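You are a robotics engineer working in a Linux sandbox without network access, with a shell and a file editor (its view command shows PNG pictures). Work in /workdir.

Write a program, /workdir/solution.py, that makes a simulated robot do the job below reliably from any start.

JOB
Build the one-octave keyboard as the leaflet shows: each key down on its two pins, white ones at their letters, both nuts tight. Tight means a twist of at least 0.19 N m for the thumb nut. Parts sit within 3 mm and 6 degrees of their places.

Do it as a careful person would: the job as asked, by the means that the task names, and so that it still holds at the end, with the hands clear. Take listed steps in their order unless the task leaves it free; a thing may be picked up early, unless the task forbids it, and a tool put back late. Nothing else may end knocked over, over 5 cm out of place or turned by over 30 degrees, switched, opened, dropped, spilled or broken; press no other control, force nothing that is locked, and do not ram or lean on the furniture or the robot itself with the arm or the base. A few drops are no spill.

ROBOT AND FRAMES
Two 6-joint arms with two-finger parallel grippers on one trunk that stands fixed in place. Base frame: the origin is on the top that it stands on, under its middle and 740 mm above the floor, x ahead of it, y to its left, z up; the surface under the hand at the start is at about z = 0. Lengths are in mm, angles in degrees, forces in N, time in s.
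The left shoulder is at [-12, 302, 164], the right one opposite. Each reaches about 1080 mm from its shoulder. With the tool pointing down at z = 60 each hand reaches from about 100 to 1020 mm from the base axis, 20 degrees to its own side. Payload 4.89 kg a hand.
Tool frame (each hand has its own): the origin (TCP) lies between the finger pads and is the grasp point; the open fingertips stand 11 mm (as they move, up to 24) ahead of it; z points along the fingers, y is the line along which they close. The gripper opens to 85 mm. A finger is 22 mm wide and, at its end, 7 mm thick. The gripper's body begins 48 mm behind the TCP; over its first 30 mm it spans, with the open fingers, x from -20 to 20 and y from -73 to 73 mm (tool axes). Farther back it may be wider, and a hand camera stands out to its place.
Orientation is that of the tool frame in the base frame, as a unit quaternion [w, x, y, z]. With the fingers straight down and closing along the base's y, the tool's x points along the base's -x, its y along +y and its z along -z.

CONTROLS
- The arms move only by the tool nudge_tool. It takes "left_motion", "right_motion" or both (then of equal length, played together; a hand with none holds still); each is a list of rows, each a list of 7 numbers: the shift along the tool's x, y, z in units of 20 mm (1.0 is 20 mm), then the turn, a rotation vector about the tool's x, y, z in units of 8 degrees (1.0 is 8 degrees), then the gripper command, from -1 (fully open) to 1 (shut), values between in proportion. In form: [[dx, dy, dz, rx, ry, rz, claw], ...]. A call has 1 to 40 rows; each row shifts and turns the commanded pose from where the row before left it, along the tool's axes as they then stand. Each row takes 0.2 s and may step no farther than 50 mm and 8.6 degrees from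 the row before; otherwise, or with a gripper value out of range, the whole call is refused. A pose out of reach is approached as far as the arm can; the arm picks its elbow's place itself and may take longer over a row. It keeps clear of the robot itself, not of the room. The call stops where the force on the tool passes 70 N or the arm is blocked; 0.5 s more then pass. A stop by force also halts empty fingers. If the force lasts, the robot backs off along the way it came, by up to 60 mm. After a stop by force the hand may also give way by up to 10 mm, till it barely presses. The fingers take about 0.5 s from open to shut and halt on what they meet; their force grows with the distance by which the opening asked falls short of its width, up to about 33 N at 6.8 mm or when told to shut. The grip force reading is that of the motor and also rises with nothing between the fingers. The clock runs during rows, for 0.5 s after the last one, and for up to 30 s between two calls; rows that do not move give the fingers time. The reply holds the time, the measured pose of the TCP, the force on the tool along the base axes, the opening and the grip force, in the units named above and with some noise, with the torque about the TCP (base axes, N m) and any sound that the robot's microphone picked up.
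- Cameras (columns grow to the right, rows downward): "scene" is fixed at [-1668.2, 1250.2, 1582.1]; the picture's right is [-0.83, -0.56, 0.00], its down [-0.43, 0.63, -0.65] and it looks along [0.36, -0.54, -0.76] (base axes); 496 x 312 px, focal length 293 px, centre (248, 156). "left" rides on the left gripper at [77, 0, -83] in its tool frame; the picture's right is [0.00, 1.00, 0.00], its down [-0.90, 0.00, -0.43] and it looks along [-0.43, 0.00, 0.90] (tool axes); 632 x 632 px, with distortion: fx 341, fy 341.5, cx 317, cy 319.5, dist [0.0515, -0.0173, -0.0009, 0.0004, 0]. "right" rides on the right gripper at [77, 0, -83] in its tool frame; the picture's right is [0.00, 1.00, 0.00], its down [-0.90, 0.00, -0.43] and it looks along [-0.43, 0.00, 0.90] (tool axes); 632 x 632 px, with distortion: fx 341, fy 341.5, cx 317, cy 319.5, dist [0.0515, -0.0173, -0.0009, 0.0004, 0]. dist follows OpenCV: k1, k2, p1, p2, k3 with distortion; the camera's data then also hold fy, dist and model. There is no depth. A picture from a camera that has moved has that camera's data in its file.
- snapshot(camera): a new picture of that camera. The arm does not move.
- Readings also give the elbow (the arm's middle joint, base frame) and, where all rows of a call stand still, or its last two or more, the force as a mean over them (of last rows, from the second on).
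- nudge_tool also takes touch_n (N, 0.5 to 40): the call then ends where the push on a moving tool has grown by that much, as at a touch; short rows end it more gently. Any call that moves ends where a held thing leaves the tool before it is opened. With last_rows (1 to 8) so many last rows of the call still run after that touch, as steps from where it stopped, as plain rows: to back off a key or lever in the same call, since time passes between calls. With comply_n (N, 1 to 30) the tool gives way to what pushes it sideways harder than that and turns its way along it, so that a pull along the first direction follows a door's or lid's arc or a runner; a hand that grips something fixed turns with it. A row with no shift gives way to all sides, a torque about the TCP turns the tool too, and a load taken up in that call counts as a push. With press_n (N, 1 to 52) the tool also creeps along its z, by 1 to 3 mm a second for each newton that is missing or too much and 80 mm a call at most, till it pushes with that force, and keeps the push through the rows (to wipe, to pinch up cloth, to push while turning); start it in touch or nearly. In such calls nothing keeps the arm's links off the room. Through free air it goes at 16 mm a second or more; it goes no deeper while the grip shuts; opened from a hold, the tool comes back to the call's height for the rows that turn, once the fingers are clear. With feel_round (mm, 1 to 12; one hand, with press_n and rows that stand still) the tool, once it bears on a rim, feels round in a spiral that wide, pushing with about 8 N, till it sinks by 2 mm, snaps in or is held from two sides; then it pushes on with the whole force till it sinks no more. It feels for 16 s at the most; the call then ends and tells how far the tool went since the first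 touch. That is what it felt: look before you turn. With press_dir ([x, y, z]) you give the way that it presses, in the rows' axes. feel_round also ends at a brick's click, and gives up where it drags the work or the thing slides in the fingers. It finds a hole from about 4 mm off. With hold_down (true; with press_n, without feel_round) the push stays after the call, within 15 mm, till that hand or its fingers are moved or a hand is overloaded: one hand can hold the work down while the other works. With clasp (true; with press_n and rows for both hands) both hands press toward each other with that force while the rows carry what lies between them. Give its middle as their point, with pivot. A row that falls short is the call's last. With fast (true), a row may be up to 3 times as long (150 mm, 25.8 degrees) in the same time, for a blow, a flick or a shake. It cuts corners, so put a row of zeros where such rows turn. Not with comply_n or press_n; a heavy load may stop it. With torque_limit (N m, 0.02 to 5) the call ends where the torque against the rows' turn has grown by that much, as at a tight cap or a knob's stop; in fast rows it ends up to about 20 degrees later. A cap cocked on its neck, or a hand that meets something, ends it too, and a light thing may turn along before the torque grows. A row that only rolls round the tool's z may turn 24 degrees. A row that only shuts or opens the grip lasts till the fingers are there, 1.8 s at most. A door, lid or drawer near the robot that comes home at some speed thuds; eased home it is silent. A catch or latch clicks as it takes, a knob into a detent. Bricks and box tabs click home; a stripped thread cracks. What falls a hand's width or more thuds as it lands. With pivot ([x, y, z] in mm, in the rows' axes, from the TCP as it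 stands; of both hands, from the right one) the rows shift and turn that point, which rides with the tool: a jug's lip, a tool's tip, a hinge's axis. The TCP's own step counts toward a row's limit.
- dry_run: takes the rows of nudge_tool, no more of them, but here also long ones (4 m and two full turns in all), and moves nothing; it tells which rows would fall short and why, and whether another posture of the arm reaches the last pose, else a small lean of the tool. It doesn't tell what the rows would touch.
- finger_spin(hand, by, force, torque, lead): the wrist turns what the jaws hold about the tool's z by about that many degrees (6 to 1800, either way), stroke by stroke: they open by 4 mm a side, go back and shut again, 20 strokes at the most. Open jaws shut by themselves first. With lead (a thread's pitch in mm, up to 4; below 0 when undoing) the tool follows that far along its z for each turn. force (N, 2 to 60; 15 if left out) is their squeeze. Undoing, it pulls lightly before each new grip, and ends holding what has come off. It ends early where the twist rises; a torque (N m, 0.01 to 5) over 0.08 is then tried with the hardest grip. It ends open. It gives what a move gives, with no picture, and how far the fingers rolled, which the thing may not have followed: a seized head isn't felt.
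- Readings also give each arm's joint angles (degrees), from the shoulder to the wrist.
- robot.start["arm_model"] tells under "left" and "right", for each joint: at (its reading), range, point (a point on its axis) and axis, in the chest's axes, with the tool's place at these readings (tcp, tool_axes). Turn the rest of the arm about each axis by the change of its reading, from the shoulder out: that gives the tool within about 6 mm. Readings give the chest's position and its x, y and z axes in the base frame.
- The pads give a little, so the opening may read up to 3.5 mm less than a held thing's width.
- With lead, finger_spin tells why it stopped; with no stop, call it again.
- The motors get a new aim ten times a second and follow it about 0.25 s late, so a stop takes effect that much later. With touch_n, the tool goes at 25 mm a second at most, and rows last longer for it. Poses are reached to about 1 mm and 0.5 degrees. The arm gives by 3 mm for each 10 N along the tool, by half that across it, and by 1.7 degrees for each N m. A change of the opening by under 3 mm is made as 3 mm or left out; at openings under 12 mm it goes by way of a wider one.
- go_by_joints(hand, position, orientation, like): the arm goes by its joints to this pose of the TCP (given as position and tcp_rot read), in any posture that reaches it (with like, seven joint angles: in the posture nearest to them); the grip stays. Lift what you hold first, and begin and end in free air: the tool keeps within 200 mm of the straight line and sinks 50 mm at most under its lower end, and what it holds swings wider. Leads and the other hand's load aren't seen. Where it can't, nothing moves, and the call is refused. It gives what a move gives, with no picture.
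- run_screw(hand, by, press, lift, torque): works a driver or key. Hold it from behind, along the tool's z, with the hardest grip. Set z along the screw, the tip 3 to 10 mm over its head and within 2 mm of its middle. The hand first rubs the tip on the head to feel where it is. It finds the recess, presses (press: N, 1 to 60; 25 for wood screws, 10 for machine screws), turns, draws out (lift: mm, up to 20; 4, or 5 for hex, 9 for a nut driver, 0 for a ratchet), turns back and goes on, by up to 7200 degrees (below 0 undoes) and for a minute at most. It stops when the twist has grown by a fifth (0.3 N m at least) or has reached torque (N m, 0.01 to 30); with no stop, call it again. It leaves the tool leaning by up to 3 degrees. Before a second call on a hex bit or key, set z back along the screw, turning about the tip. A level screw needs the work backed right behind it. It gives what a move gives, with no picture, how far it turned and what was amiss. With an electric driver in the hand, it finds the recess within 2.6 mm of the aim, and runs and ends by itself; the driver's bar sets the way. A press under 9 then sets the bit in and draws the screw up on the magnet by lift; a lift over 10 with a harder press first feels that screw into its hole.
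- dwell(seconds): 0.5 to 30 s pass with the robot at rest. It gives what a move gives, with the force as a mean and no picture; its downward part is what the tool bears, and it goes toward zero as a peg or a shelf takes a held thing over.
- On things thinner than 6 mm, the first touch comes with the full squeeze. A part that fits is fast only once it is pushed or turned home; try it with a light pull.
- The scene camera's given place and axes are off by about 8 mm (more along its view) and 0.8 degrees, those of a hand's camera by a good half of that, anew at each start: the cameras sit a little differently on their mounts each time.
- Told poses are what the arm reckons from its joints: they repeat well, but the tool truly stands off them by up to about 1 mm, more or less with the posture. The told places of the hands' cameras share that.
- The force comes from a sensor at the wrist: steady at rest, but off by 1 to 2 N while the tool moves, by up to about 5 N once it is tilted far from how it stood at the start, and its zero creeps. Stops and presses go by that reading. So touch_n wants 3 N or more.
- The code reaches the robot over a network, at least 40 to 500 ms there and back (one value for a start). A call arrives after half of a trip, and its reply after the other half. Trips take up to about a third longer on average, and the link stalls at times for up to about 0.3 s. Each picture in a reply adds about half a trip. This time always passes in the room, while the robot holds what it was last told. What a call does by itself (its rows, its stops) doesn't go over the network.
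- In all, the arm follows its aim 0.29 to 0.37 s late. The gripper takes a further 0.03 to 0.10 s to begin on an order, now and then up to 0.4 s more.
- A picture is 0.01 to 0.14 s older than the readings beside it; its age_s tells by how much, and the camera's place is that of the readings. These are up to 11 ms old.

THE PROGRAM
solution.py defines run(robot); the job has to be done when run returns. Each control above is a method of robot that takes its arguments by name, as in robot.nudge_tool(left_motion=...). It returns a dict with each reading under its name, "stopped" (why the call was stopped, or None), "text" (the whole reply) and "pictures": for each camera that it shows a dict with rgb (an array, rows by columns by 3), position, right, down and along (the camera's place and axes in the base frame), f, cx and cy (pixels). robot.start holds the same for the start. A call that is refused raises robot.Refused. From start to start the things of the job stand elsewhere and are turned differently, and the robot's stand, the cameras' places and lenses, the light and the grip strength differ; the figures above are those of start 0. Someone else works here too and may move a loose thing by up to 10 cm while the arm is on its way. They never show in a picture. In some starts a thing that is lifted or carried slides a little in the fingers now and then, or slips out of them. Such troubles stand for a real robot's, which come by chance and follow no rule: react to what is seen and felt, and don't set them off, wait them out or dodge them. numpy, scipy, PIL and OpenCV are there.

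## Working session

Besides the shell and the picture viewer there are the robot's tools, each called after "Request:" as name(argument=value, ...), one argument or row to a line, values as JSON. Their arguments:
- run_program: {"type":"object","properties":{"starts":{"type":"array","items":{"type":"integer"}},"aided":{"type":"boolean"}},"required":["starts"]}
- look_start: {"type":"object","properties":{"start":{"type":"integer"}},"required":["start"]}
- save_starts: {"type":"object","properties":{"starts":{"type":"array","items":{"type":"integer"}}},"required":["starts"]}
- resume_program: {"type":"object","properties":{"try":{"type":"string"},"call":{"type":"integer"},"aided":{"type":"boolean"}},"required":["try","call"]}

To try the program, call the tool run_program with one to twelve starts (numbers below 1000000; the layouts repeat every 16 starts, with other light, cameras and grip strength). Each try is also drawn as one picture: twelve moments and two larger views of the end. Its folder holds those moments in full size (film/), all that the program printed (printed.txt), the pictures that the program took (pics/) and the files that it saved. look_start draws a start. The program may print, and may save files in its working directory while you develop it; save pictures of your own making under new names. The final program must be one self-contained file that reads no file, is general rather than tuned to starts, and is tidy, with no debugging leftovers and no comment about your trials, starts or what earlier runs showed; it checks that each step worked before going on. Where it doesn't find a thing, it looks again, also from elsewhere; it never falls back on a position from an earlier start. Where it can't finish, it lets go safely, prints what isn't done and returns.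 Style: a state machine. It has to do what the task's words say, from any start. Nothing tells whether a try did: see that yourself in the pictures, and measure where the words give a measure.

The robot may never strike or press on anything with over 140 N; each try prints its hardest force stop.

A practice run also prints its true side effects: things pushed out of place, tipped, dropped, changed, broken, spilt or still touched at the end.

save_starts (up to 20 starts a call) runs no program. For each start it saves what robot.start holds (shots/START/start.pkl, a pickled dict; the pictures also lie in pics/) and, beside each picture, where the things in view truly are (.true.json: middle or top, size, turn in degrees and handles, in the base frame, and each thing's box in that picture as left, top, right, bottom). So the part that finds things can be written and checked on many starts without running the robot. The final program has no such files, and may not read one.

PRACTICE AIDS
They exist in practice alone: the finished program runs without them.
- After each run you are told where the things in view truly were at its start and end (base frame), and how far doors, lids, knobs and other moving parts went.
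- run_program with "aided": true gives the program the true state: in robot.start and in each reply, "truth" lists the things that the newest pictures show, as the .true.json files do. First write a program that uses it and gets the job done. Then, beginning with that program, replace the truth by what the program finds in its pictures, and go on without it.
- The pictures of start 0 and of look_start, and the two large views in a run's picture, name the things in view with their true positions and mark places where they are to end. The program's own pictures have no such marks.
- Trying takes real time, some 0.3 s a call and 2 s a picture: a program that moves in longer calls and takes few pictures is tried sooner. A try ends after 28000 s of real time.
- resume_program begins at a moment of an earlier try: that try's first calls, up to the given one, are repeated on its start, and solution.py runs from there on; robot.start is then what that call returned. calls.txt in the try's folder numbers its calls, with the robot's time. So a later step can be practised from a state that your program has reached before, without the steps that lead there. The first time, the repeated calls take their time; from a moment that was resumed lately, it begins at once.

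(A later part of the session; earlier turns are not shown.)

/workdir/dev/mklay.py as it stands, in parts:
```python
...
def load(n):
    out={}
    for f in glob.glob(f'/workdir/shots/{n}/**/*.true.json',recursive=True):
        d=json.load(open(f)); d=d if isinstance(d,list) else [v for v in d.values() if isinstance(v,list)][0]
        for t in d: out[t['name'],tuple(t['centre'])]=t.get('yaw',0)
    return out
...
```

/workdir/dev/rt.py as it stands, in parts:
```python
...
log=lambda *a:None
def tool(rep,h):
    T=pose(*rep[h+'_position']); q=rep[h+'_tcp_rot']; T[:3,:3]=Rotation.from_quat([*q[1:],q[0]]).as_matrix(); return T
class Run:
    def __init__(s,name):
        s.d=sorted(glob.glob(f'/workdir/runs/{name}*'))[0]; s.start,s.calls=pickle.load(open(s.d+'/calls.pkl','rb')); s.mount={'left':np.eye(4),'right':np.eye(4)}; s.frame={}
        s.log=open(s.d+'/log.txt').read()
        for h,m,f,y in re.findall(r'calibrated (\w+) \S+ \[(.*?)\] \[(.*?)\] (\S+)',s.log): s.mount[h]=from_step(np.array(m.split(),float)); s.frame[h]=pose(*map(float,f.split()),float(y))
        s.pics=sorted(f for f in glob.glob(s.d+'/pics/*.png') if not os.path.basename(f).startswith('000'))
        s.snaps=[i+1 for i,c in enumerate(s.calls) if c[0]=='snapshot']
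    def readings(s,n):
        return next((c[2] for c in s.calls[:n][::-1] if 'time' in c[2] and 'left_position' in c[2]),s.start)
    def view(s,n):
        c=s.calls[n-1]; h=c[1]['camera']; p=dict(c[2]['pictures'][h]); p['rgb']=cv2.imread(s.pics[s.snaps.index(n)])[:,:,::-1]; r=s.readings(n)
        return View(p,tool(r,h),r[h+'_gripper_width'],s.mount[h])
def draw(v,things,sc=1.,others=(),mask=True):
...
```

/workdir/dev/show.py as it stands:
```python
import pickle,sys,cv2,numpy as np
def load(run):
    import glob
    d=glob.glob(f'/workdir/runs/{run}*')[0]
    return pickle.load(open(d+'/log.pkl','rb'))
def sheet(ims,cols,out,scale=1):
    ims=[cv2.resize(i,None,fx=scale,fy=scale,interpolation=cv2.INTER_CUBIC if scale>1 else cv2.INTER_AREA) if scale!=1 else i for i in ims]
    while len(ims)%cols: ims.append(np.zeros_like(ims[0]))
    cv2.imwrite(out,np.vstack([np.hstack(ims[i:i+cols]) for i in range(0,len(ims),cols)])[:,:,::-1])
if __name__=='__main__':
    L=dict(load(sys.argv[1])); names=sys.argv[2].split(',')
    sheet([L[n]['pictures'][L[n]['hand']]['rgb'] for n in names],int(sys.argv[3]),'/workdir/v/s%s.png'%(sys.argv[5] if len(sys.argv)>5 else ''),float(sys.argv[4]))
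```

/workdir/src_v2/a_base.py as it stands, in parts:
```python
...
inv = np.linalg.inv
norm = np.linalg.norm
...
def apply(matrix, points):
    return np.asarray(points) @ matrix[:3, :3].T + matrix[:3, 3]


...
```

View /workdir/v/s1.png

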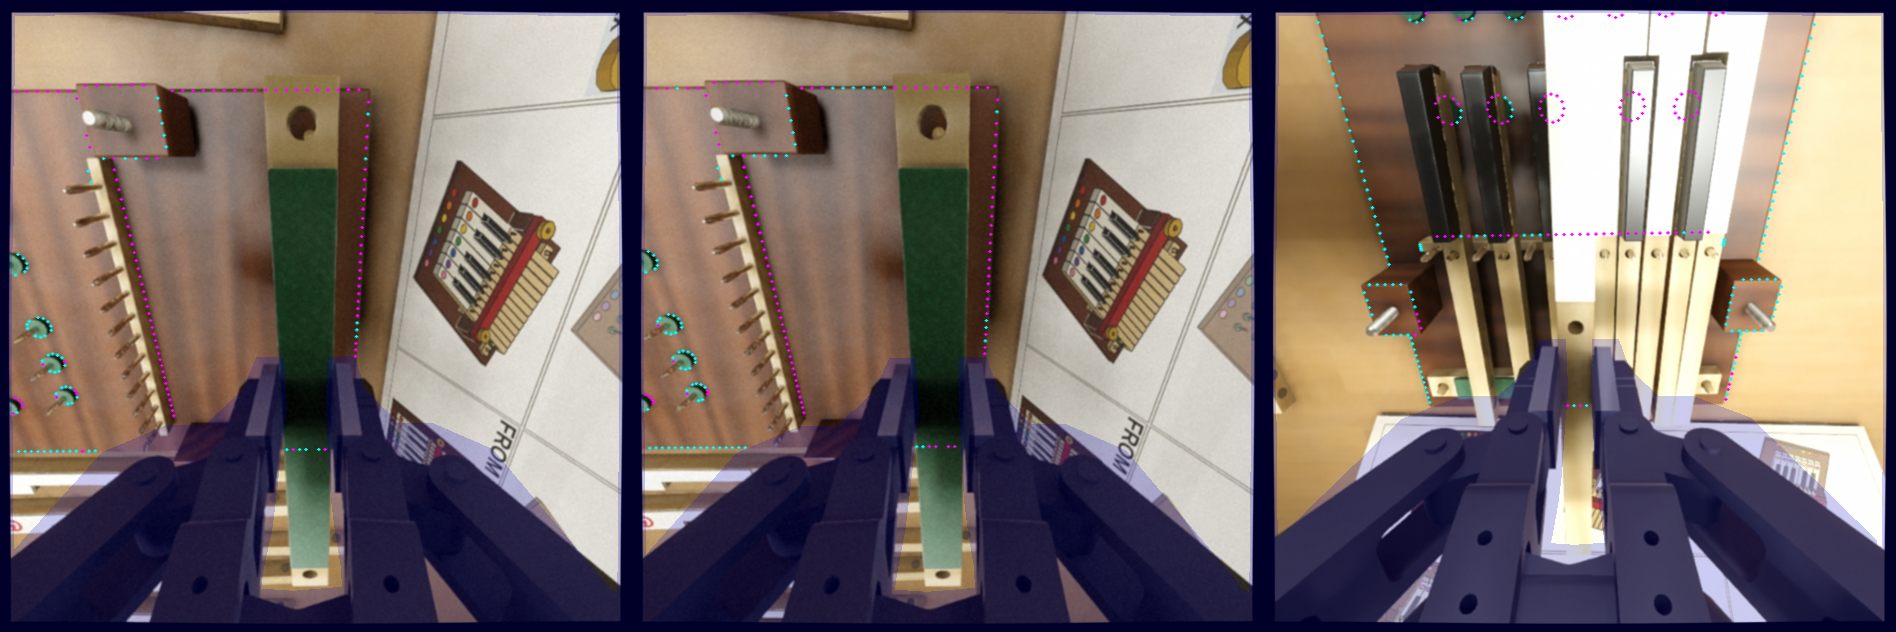

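```bash
cd /workdir/dev && cat > t11.py <<'E'
import pickle,glob,numpy as np,sys
for d in sorted(glob.glob('/workdir/runs/01[56]_start*')):
    try: start,calls=pickle.load(open(d+'/calls.pkl','rb'))
    except Exception as e: continue
    last={}; out=[]
    for i,c in enumerate(calls):
        T=c[2].get('truth') or []
        if c[0]!='snapshot': continue
        names=[t['name'] for t in T]
        for t in T:
            if names.count(t['name'])>1 or 'sharp' in t['name'] or 'black' in t['name'] or 'nut' in t['name']: continue
            p=np.array(t['centre'])
            if t['name'] in last:
                j,q,y=last[t['name']]
                if np.linalg.norm(p-q)>8 and abs(p[2]-q[2])<2: out.append(f"{t['name']} calls {j}-{i+1} {q.round()}->{p.round()} yaw {y}->{t['yaw']}")
            last[t['name']]=(i+1,p,t['yaw'])
    print(d[-12:],len(calls)); [print('   ',o) for o in out[:14]]
print(set(t['name'] for c in calls for t in c[2].get('truth') or []))
E
python3 t11.py; sed -n '1,400p' /workdir/runs/016_start11/log.txt | grep -v -E '^[0-9]+ +(miss|width|frame|scan|steady)' | awk '$1>=160 && $1<=460' | cut -c1-150 | head -110
```

```text
161 check the key C sharp 0.99 0.91 [-0.9  -0.16  0.97  0.32  5.83  0.77] [ 7.07 -8.69]
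161 check the key D sharp 0.95 0.91 [-0.91 -0.14  1.08  0.06  5.94  0.65] [ 7.29 -8.75]
161 ===== the key F sharp 276.4
162 plan left sharp [335.27 169.56  14.5 ] [62.   0.  27.5  0.  -0.   0. ] False
164 pre-grasp 0.53 0.86 [-0.68 -0.07  0.02]
164 TROUBLE the part is not where it was seen
164 ===== the key F sharp 281.5
170 seek sharp 334.59 169.5
170 found None
170 ===== the key G sharp 288.9
171 plan left sharp [368.22 121.79  14.5 ] [62.   0.  27.5  0.  -0.   0. ] False
173 pre-grasp 0.9 0.86 [-0.24  0.02 -0.17]
178 in hand 0.78 [ 0.33 -0.23  0.   -0.01] 11.7
178 TROUBLE the part has slid in the fingers
182 put down sharp 0 [367.98 121.74  14.5 ] 1.2
183 ===== the key G sharp 312.3
184 plan left sharp [367.98 121.74  14.5 ] [62.   0.  27.5  0.  -0.   0. ] False
186 pre-grasp 0.9 0.86 [ 0.58 -0.03 -0.12]
191 in hand 0.75 [ 0.15  0.14 -0.   -0.02] 11.7
194 down [ 0.17 -0.35  0.14 -0.01  0.1  -0.14] 0.7 [0.4, 1.0, 0.5] [-0.14, 0.09, -0.01]
200 check the key C sharp 0.99 0.91 [-0.89 -0.11  0.69  0.31  5.8   0.69] [ 6.76 -8.91]
200 check the key D sharp 0.98 0.91 [-0.85 -0.07  0.79  0.12  5.89  0.59] [ 6.94 -8.96]
200 check the key G sharp 0.98 0.91 [-0.88 -0.54  0.6  -0.19  5.78 -0.29] [ 6.64 -8.97]
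200 press the key G sharp [-60.     0.     6.64]
203 rub None [ 289.7 -113.2   79.4] 
208 check the key C sharp 1.0 0.91 [-0.79 -0.08  0.58  0.33  5.76  0.6 ] [ 6.6  -8.96]
208 check the key D sharp 0.95 0.91 [-0.95 -0.11  0.71  0.    5.88  0.54] [ 6.86 -9.02]
208 check the key G sharp 0.98 0.91 [-0.87 -0.55  0.39 -0.19  5.73  0.03] [ 6.38 -9.09]
208 press the key G sharp [-60.     0.     6.38]
211 rub None [ 289.4 -112.8   79.2] 
216 check the key C sharp 0.99 0.91 [-0.75 -0.07  0.64  0.41  5.74  0.53] [ 6.64 -8.85]
216 check the key D sharp 0.94 0.91 [-0.82 -0.08  0.71  0.14  5.85  0.48] [ 6.83 -8.97]
216 check the key G sharp 0.94 0.91 [ 0.32 -0.49  0.49 -0.11 -4.88  0.17] [-4.61  8.56]
216 press the key G sharp [95.    0.    8.56]
219 rub None [ 443.7 -116.5   62.9] 
224 check the key C sharp 0.99 0.91 [-0.95 -0.09  1.09  0.42  5.84  0.61] [ 7.19 -8.58]
224 check the key D sharp 0.94 0.91 [-0.96 -0.12  1.26 -0.05  5.93  0.55] [ 7.46 -8.55]
224 check the key G sharp 0.99 0.91 [-0.9  -0.31  1.06 -0.17  5.77  0.19] [ 7.09 -8.49]
224 press the key G sharp [-60.     0.     7.09]
227 rub None [ 289.6 -113.7   79.5] 
232 check the key C sharp 0.98 0.91 [-0.81 -0.09  0.68  0.35  5.8   0.52] [ 6.74 -8.92]
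232 check the key D sharp 0.98 0.91 [-0.89 -0.07  0.76  0.15  5.89  0.47] [ 6.91 -8.98]
232 check the key G sharp 0.96 0.91 [-0.79 -0.39  0.56 -0.19  5.79  0.2 ] [ 6.61 -9.02]
232 ===== the key A sharp 387.0
234 plan right sharp [354.57  70.03  14.5 ] [95.   0.  27.5  0.  -0.   0. ] False
236 pre-grasp 0.69 0.76 [-0.63 -0.6  -0.04]
241 in hand 0.55 [-0.1  -0.25  0.   -0.14] 11.7
241 TROUBLE the part has slid in the fingers
245 put down sharp 0 [353.95  69.4   14.5 ] 0.8
246 ===== the key A sharp 414.6
247 plan right sharp [353.95  69.4   14.5 ] [95.   0.  27.5  0.  -0.   0. ] False
249 pre-grasp 0.72 0.77 [-0.04 -0.39 -0.26]
254 in hand 0.51 [-1.79 -0.28 -0.   -0.18] 11.7
254 TROUBLE the part has slid in the fingers
258 put down sharp 0 [353.92  68.91  14.5 ] -0.2
259 ===== the key A sharp 435.9
260 plan right sharp [353.92  68.91  14.5 ] [95.   0.  27.5  0.  -0.   0. ] False
262 pre-grasp 0.66 0.78 [ 0.77 -0.56  0.25]
267 in hand 0.63 [-1.49 -0.58 -0.   -0.11] 11.7
267 TROUBLE the part has slid in the fingers
271 put down sharp 0 [354.69  68.45  14.5 ] -0.1
272 ===== the key A sharp 457.2
273 plan right sharp [354.69  68.45  14.5 ] [95.   0.  27.5  0.  -0.   0. ] False
275 pre-grasp 0.64 0.76 [-1.22 -0.6  -0.03]
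275 TROUBLE the part is not where it was seen
275 ===== the key A sharp 460.3
281 seek sharp 353.48 67.82
281 found None
281 ===== the key C 467.1
282 plan right C [ 325.07 -297.57    9.  ] [62.    0.   31.49  0.   -0.    0.  ] False
284 pre-grasp 0.12 0.7 [ 0.93  0.57 -3.38]
284 TROUBLE the part is not where it was seen
284 ===== the key C 472.4
290 seek C 325.73 -296.64
290 found None
290 ===== the key D 479.2
291 plan right D [ 301.78 -487.26    9.  ] [62.    0.   31.49  0.   -0.    0.  ] False
293 pre-grasp 1.0 0.74 [-0.45 -0.28  0.02]
298 meeting [402.48  74.73 145.9 ] -0.0 -0.0 0.0
303 forces [0.9, -0.4, 0.6] [-0.5, 1.3, -0.7]
309 stopped: stopped in row 9 (left hand): the force on the tool changed by as much as was asked; the commanded pose now lies on the row's line, as fa
310 put down D 90 [334.48  90.64   6.45] 2.45
311 ===== the key D 518.4
312 plan left D [334.48  90.64   6.45] [24.    0.   27.45  0.   -0.    0.  ] True
314 pre-grasp 1.0 0.81 [ 0.04 -0.21 -0.12]
315 stopped: stopped in row 8 (left hand): the force on the tool changed by as much as was asked; the commanded pose now lies on the row's line, as fa
316 TROUBLE the fingers met something
316 ===== the key D 528.3
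322 seek D 334.52 90.44
322 found None
322 ===== the key E 535.4
324 plan right E [ 333.4  -392.97    9.  ] [62.    0.   31.49  0.   -0.    0.  ] False
326 pre-grasp 1.0 0.74 [-0.24 -0.18  0.01]
331 in hand 0.95 [-0.1  -0.93 -0.   -0.28] 12.9
335 down [ 0.21  0.39 -0.52  0.14 -0.15 -0.09] 0.9 [0.1, 0.0, -0.3] [-0.03, 0.03, -0.01]
341 check the key C sharp 0.91 0.91 [-0.99  0.06  0.71  0.9   5.7   0.34] [ 6.67 -8.72]
341 check the key D sharp 0.86 0.74 [-0.71  0.22  0.45  0.48  5.58  0.34] [ 6.28 -8.79]
341 check the key G sharp 0.91 0.91 [-0.89 -0.36  0.73 -0.18  5.83  0.09] [ 6.83 -8.92]
341 check the key E 0.95 0.9 [-1.02  0.35  0.37  0.45  5.46 -0.4 ] [11.35 -8.68]
341 press the key E [-115.      4.7    11.35]
344 rub None [235.1 -54.2  70.1] 
349 check the key C sharp 0.91 0.91 [-0.67  0.38 -0.57  0.43  5.31  0.05] [ 4.98 -9.36]
349 check the key D sharp 0.93 0.74 [-0.58 -0.04 -0.22  0.14  5.68  0.58] [ 5.72 -9.62]
349 check the key G sharp 0.93 0.91 [-1.   -0.54  0.2  -0.26  5.72  0.12] [ 6.18 -9.27]
349 check the key E 1.0 0.93 [-0.72  0.15 -0.52  0.07  5.55  0.13] [10.61 -9.71]
349 press the key E [-115.      4.7    10.61]
352 rub None [235.  -54.1  70.3] 
357 check the key C sharp 0.93 0.91 [-0.93  0.02  0.46  0.81  5.68  0.33] [ 6.39 -8.94]
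357 check the key D sharp 0.95 0.74 [-0.57  0.19 -0.08  0.26  5.59  0.43] [ 5.76 -9.33]
357 check the key G sharp 0.94 0.91 [-0.55 -0.35  0.16 -0.18  5.74  0.07] [ 6.15 -9.34]Traceback (most recent call last):
  File "/workdir/dev/t11.py", line 16, in <module>
    last[t['name']]=(i+1,p,t['yaw'])
                           ~^^^^^^^
KeyError: 'yaw'
```

```bash
cd /workdir/dev && sed -i "s/t\['yaw'\]/t.get('yaw')/g" t11.py && python3 t11.py 2>&1 | cut -c1-170
```

```text
s/015_start0 278
    note d key calls 117-208 [ 297. -500.    9.]->[ 342. -492.    9.] yaw -93.0->-91.0
    note d key calls 208-210 [ 342. -492.    9.]->[ 360. -488.    9.] yaw -91.0->-92.0
    note f key calls 243-248 [ 308. -235.    9.]->[ 334. -214.    9.] yaw -87.0->92.0
s/015_start3 371
    note c key calls 152-156 [ 330. -399.    9.]->[ 340. -395.    9.] yaw -91.0->-89.0
    stop rail calls 312-317 [400. 266.   7.]->[400. 244.   7.] yaw -176.0->-179.0
s/016_start1 269
    note g key calls 184-191 [ 336. -304.   59.]->[ 345. -303.   58.] yaw -70.0->-69.0
    note a key calls 184-191 [ 254. -544.    9.]->[ 266. -468.    9.] yaw -88.0->0.0
    note e key calls 198-203 [ 342. -585.    9.]->[ 326. -512.    9.] yaw -90.0->-82.0
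/016_start10 685
/016_start11 957
    note c key calls 281-284 [ 325. -297.    9.]->[ 354. -287.    9.] yaw -90.0->-89.0
/016_start12 100
/016_start13 279
    note d key calls 136-143 [ 299. -684.    9.]->[ 307. -679.    9.] yaw -89.0->-179.0
    note a key calls 190-197 [ 321. -537.    9.]->[ 336. -492.   10.] yaw -91.0->-180.0
s/016_start4 480
    keyboard leaflet calls 448-450 [624. -58. 133.]->[623. -35. 133.] yaw -92.0->-92.0
s/016_start8 290
    note e key calls 182-189 [ 299. -581.    9.]->[ 305. -494.    8.] yaw -87.0->-3.0
    note f key calls 196-203 [ 310. -452.    9.]->[ 318. -447.    9.] yaw -92.0->92.0
    stop rail calls 238-245 [347. 162.   7.]->[359. 116.   7.] yaw 1.0->-11.0
{'keyboard leaflet', 'stop rail', 'note f key', 'note d key', 'note e key', 'key frame', 'note c key', 'note g key', 'thumb nut', 'felt rail', 'sharp key', 'blue plug', '
```

```bash
cd /workdir/dev && cat > t10.py <<'E'
exec(open('/workdir/dev/rt.py').read().split("if __name__")[0])
r=Run('016_start11')
ims=[]
for n in (164,236,241,275,284,314):
    v=r.view(n); ims.append(draw(v,[],1.0,mask=False))
sheet(ims,3,'/workdir/v/s1.png',1)
E
python3 t10.py
```

```text
(no output)
```

View /workdir/v/s1.png

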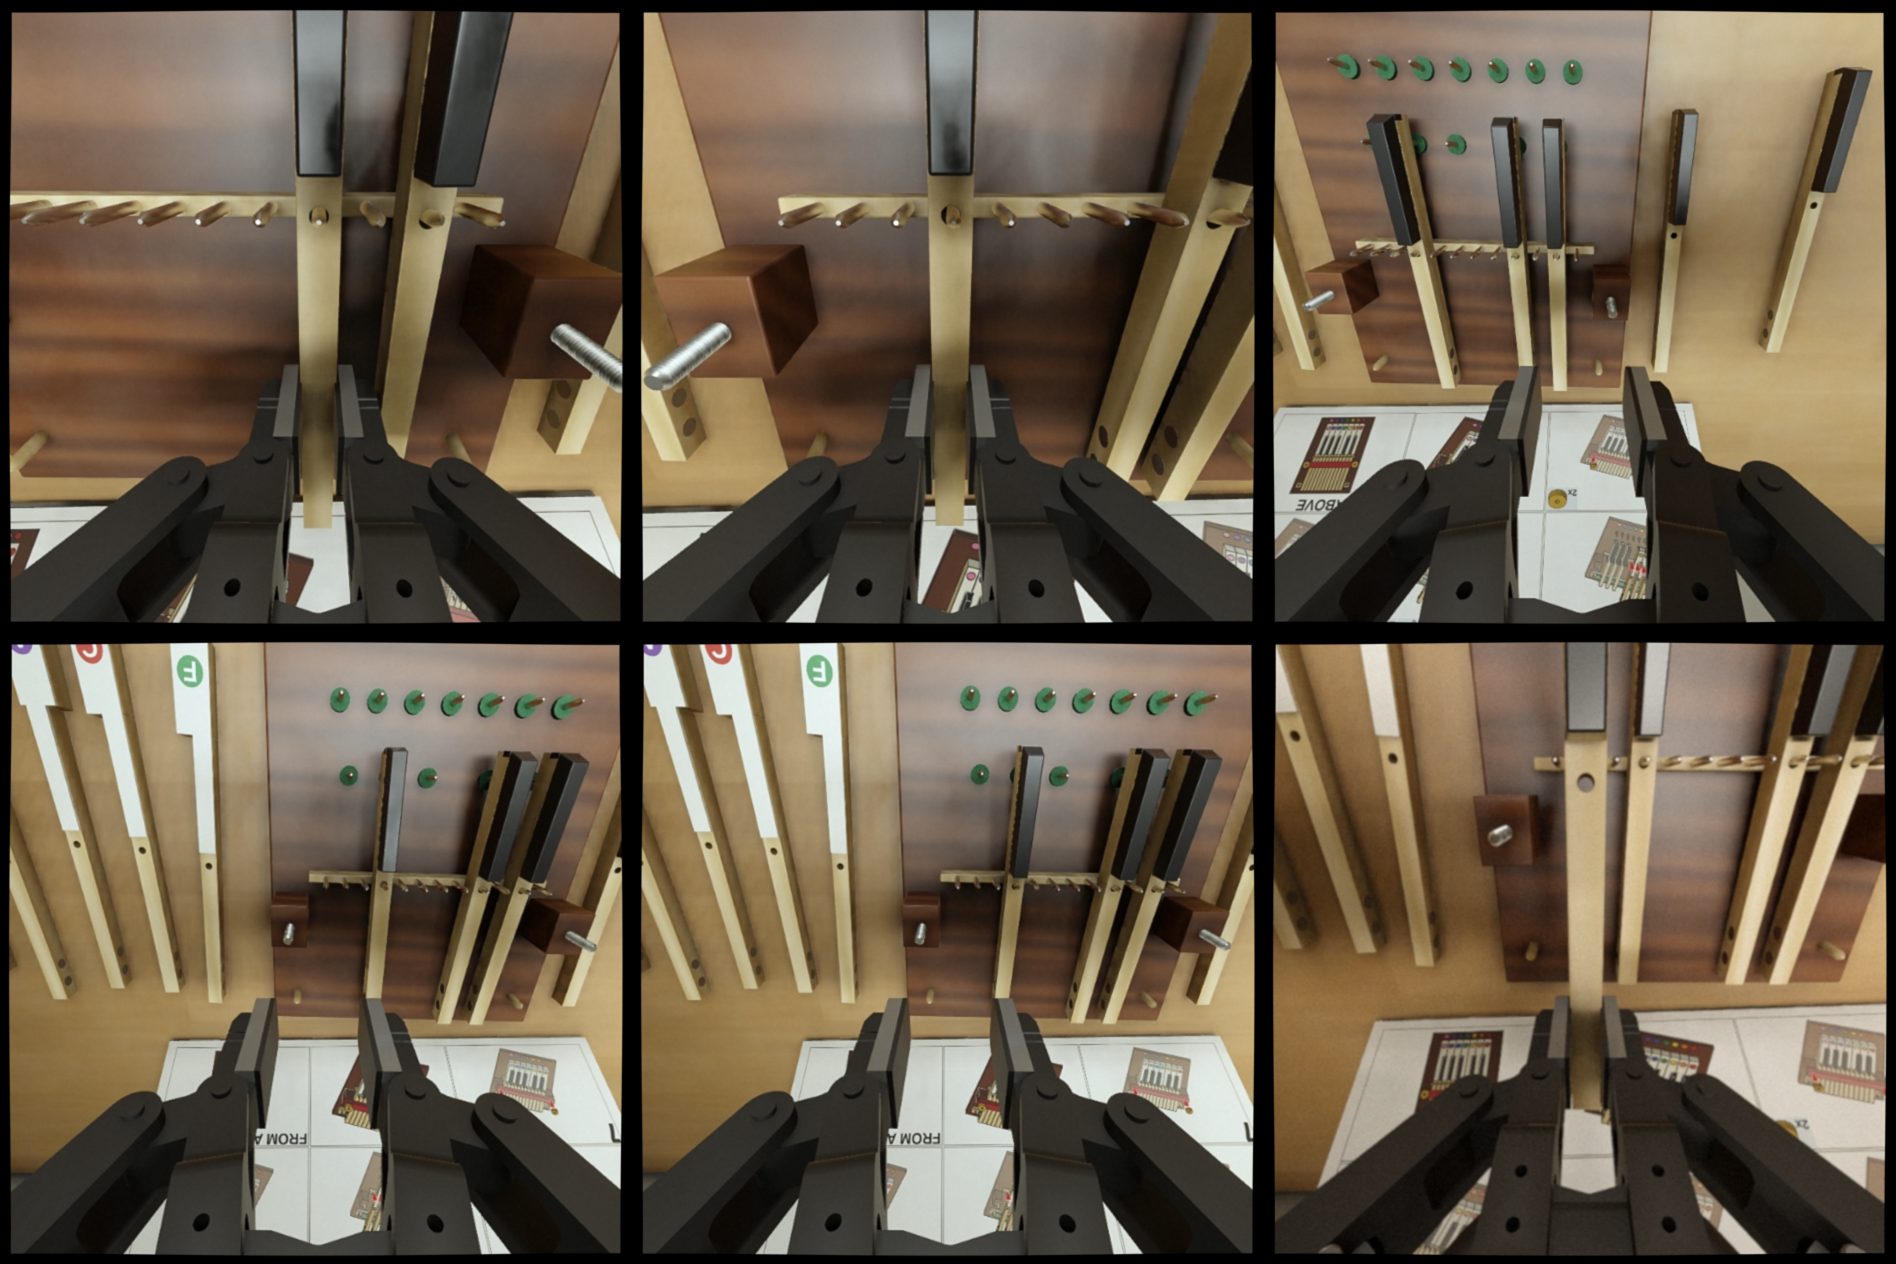

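```bash
cd /workdir/runs/016_start11 && ls pics | head -8; ls pics/*.png | wc -l; ls pics | tail -4; grep -c snapshot calls.txt; head -12 calls.txt | cut -c1-150; cd ../016_start4;  ls pics/*.png | wc -l; grep -c snapshot calls.txt
```

```text
000_left.json
000_left.png
000_right.json
000_right.png
000_scene.json
000_scene.png
003_right.json
003_right.png
289
997_left.json
997_left.png
999_left.json
999_left.png
286
1 3.2 s nudge_tool
2 4.9 s nudge_tool
3 5.1 s snapshot
4 9.0 s nudge_tool
5 9.2 s snapshot
6 12.1 s nudge_tool
7 12.3 s snapshot
8 15.2 s nudge_tool
9 15.4 s snapshot
10 18.2 s nudge_tool
11 18.4 s snapshot
12 21.7 s nudge_tool
129
126
```

```bash
cd /workdir/dev && sed -i "s|s.pics=sorted(f for f in glob.glob(s.d+'/pics/\*.png') if not os.path.basename(f).startswith('000'))|s.pics=sorted((f for f in glob.glob(s.d+'/pics/*.png') if not os.path.basename(f).startswith('000')),key=lambda f:int(os.path.basename(f).split('_')[0]))|" rt.py && python3 t10.py; ls /workdir/runs/016_start11/pics | sort -n | tail -3; tail -2 /workdir/runs/016_start11/calls.txt
```

```text
1022_right.png
1024_right.json
1024_right.png
956 1897.3 s snapshot
957 1901.1 s nudge_tool
```

View /workdir/v/s1.png

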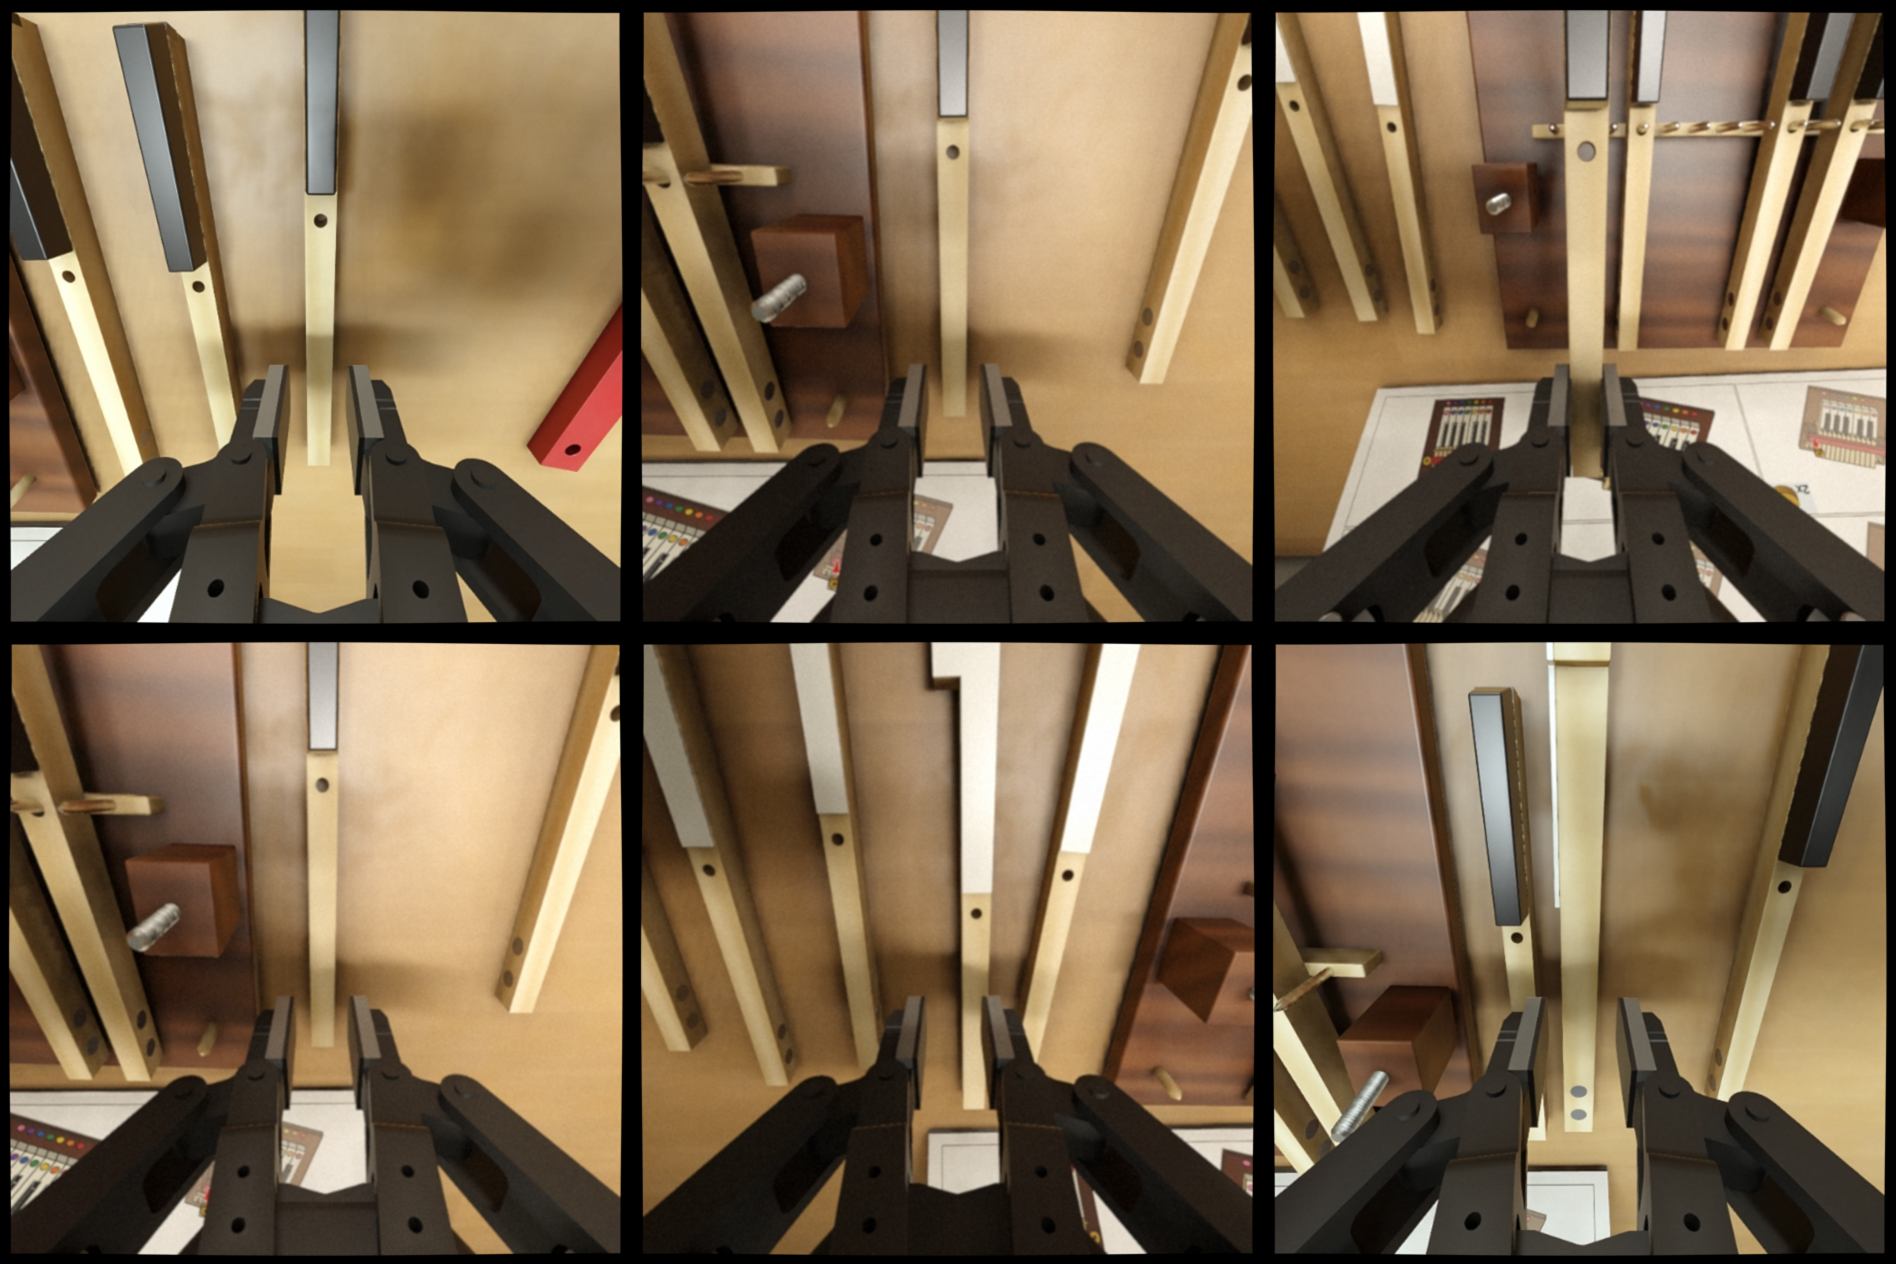

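```bash
cd /workdir/dev && cat > t12.py <<'E'
exec(open('/workdir/dev/rt.py').read().split("if __name__")[0])
for name in ['014_start3','015_start0','015_start3','016_start1','016_start4','016_start8','016_start10','016_start11','016_start12','016_start13']:
    try: r=Run(name)
    except Exception as e: print(name,e); continue
    out=[]
    pre=None
    for l in r.log.split('\n'):
        m=re.match(r'(\d+) (pre-grasp|in hand)',l)
        if not m: continue
        n=int(m[1]); c=r.calls[n-1]
        if c[0]!='snapshot' or not c[2].get('truth'): continue
        h=c[1]['camera']; T=tool(r.readings(n),h)
        ts=[t for t in c[2]['truth'] if 'yaw' in t and t['name'] not in('key frame','keyboard leaflet')]
        if m[2]=='in hand':
            t=max(ts,key=lambda t:t['centre'][2]-0.3*norm(np.array(t['centre'])-T[:3,3])); loc=apply(inv(T),t['centre'])
            out.append(f"{n}:{t['name'][5:6] if 'note' in t['name'] else t['name'][:2]} {loc.round().astype(int)} t{t['tilt']} q{l.split()[3]}")
    print(name,' | '.join(out))
print(r.calls[n-1][2]['truth'][0])
E
python3 t12.py 2>&1 | cut -c1-1500
```

```text
014_start3 36:fe [ 0  1 19] t0 q0.94 | 53:fe [ 1  0 20] t0 q0.94 | 70:sh [21  0 13] t0 q0.94 | 82:sh [21  0 13] t1 q0.95 | 105:sh [20  1 13] t1 q0.94 | 117:sh [21  0 13] t1 q0.94
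015_start0 36:fe [-12   0  20] t0 q0.81 | 51:sh [41  0 13] t1 q0.81 | 65:sh [42  0 17] t4 q0.59 | 77:sh [42  0 13] t0 q0.74 | 93:sh [41  1 13] t1 q0.81 | 109:sh [40  0 14] t0 q0.77 | 126:sh [41 -1 12] t1 q0.89 | 142:sh [40 -1 13] t1 q0.87 | 159:sh [40  0 12] t1 q0.84 | 173:sh [41  0 12] t0 q0.87 | 187:c [67 -5 28] t6 q0.55 | 199:c [67 -5 22] t2 q1.0 | 218:d [67  0 22] t2 q0.98 | 232:e [67  5 22] t2 q0.83
015_start3 36:fe [-12   0  20] t0 q0.9 | 51:sh [43  0 13] t1 q0.93 | 77:sh [42  0 13] t0 q0.85 | 91:sh [ 3  0 13] t1 q0.73 | 105:sh [42  0 13] t1 q0.81 | 123:sh [43  0 14] t1 q0.76 | 143:sh [42  0 12] t1 q0.74 | 167:c [69 -5 23] t2 q1.0 | 181:d [69 -1 21] t3 q0.85 | 195:e [69  5 22] t3 q1.0 | 210:f [47 -6 27] t5 q0.62 | 222:f [47 -5 22] t3 q0.77 | 236:g [69 -2 22] t3 q0.87 | 252:a [69  2 22] t3 q0.98 | 268:b [69  5 22] t3 q0.94 | 283:st [-11   0  20] t0 q0.86 | 299:st [-11   1  20] t1 q0.86 | 328:st [-12   1  20] t0 q0.89 | 343:th [ 0  0 21] t1 q0.86 | 361:th [ 2  0 23] t0 q0.91
016_start1 37:fe [-11   0  21] t0 q1.0 | 54:sh [41  0 12] t1 q0.82 | 60:sh [41  0 12] t0 q0.76 | 138:e [68  4 26] t5 q0.66 | 203:b [68  5 22] t3 q0.89
016_start4 36:fe [-13   0  21] t0 q0.85 | 56:fe [-13   0  21] t0 q0.85 | 76:fe [-13   0  20] t0 q0.82 | 96:fe [-13  -1  21] t0 q0.91 | 116:fe [-12   0  21] t0 q0.88 | 136:fe [-13   1  21] t1 q0.91 | 156:fe [-13   0  21] t0 q0.85 | 176:fe [-13   0  21] t0 q0.84 | 196:fe [-11   0  20] t0 q0.91 | 215:sh [41  0 13] t1 q0.98 | 233:sh [40  0 13] t0 q0.82 | 252:sh [40  0 13] t0 q0.92 | 270:sh [40  0 13] t1 q0.93 | 288:sh [ 1  1 13] t0 q0.78 | 305:c [67 -4 22] t2 q0.97 | 325:d [66  0 23] t3 q0.96 | 345:e [67  5 22] t2 q0.93 | 365:f [28 -5 21] t2 q0.75 | 378:f [27 -5 22] t3 q0.77 | 391:f [27 -5 23] t3 q0.8 | 404:f [27 -5 22] t2 q0.76 | 422:a [67  2 22] t2 q0.98
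016_start8 108:sh [40  0 13] t0 q0.8 | 257:th [ 0  0 20] t1 q0.92 | 278:th [ 0  0 20] t2 q0.94
016_start10 38:fe [-8  0 20] t1 q0.93 | 55:sh [40  0 13] t1 q0.7 | 72:sh [40  0 12] t1 q0.83 | 90:sh [40  0 11] t0 q0.85 | 103:sh [40 -1 11] t1 q0.85 | 120:sh [40  0 12] t1 q0.77 | 139:sh [18  0 13] t0 q0.84 | 158:c [67 -5 23] t3 q0.99 | 178:d [67 -1 25] t3 q0.79 | 198:e [67  4 22] t2 q0.9 | 217:f [100  -6  22] t3 q0.77 | 251:a [67  1 23] t2 q0.94 | 258:a [67  1 12] t5 q0.45 | 271:a [67  2 22] t2 q0.94 | 279:a [66  1 11] t7 q0.34 | 292:a [67  2 22] t2 q0.97 | 312:a [67  2 23] t2 q0.98 | 321:a [65  1  4] t13 q0.32 | 334:a [67  1 22] t2 q0.97 | 343:a [65  1  3] t13 q0.31 | 356:a [67  1 22] t2 q0.94 | 376:a [75  2 22] t2 q0.59 | 384:a [74  1 12] t5 q0.34 | 397:a [74  2 22] t3 q0.59 | 405:a [70  0 -6] t17 q0.42 | 418:a [77  1 32] t9 q0.5 | 446:st [-12   1  21] t0 q0.92 | 453:st [-12   1  19] t4 q0.52 | 468:st [-12  -1  20] t0 q0.85 | 474:st [-12   0  21] t3 q0.56 | 492:st [-12   0  20] t0 q0.84 | 500:st [-12  -1  20] t3 q0.65 | 508:st [-13   0  20] t5 q0.47 | 521:st [-12   0  20] t0 q0.81 | 538:st [-12   0  19] t0 q0.78 | 546:st [-13  -1  20] t2 q0.67 | 552:st [-12   0  20] t4 q0.49 | 565:st [-11   0  21] t1 q0.84 | 584:st [-13  -1  20] t0 q0.82 | 590:st [-12   0  20] t2 q0.61 | 597:st [-12  -1  20] t4 q0.48 | 610:st [-12   0  20] t1 q0.81 | 627:st [-12  -1  19] t1 q0.85 | 633:st [-12   0  20] t3 q0.76 | 640:st [-12  -1  20] t5 q0.45
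016_start11 71:sh [41  0 12] t1 q0.87 | 120:sh [42  0 12] t0 q0.78 | 178:sh [41  0 13] t0 q0.78 | 191:sh [42  0 13] t1 q0.75 | 241:sh [64  1 12] t0 q0.55 | 254:sh [64  1 16] t3 q0.51 | 267:sh [64  1 16] t2 q0.63 | 331:e [68  5 23] t2 q0.95 | 381:f [67 -5 22] t2 q0.81 | 394:f [67 -5 22] t2 q0.8 | 407:f [68 -5 22] t3 q0.81 | 420:f [68 -5 23] t3 q0.73 | 488:g [45 -2 13] t2 q0.97 | 575:a [68  1 22] t2 q0.93 | 592:a [68  2 22] t3 q0.95 | 609:a [67  1 22] t3 q0.92 | 626:a [68  2 22] t3 q0.94 | 643:a [68  2 21] t2 q0.8 | 698:b [68  5 21] t2 q0.99 | 715:b [67  5 22] t3 q1.0 | 732:b [68  6 21] t2 q1.0 | 749:b [68  5 23] t2 q0.99 | 766:b [68  4 21] t2 q0.9 | 783:b [69  4 21] t2 q0.99 | 800:b [69  5 22] t2 q0.95 | 817:b [68  5 22] t2 q0.99 | 834:b [68  5 22] t2 q1.0 | 878:th [ 0  0 20] t0 q0.96
016_start12 41:fe [-13   1  20] t0 q0.75 | 60:sh [41  0 12] t1 q0.94
016_start13 79:sh [42 -1 13] t0 q0.68 | 97:sh [41  0 12] t0 q0.72 | 169:f [68 -5 22] t2 q0.81 | 178:f [66 -6  7] t10 q0.41 | 223:st [-13   0  19] t0 q0.87
{'name': 'key frame', 'centre': [342.0, -277.0, 39.0], 'size': [236.0, 300.0, 77.0], 'yaw': -88.0, 'tilt': 0, 'foot_top_z': [0.0, 77.0]}
```

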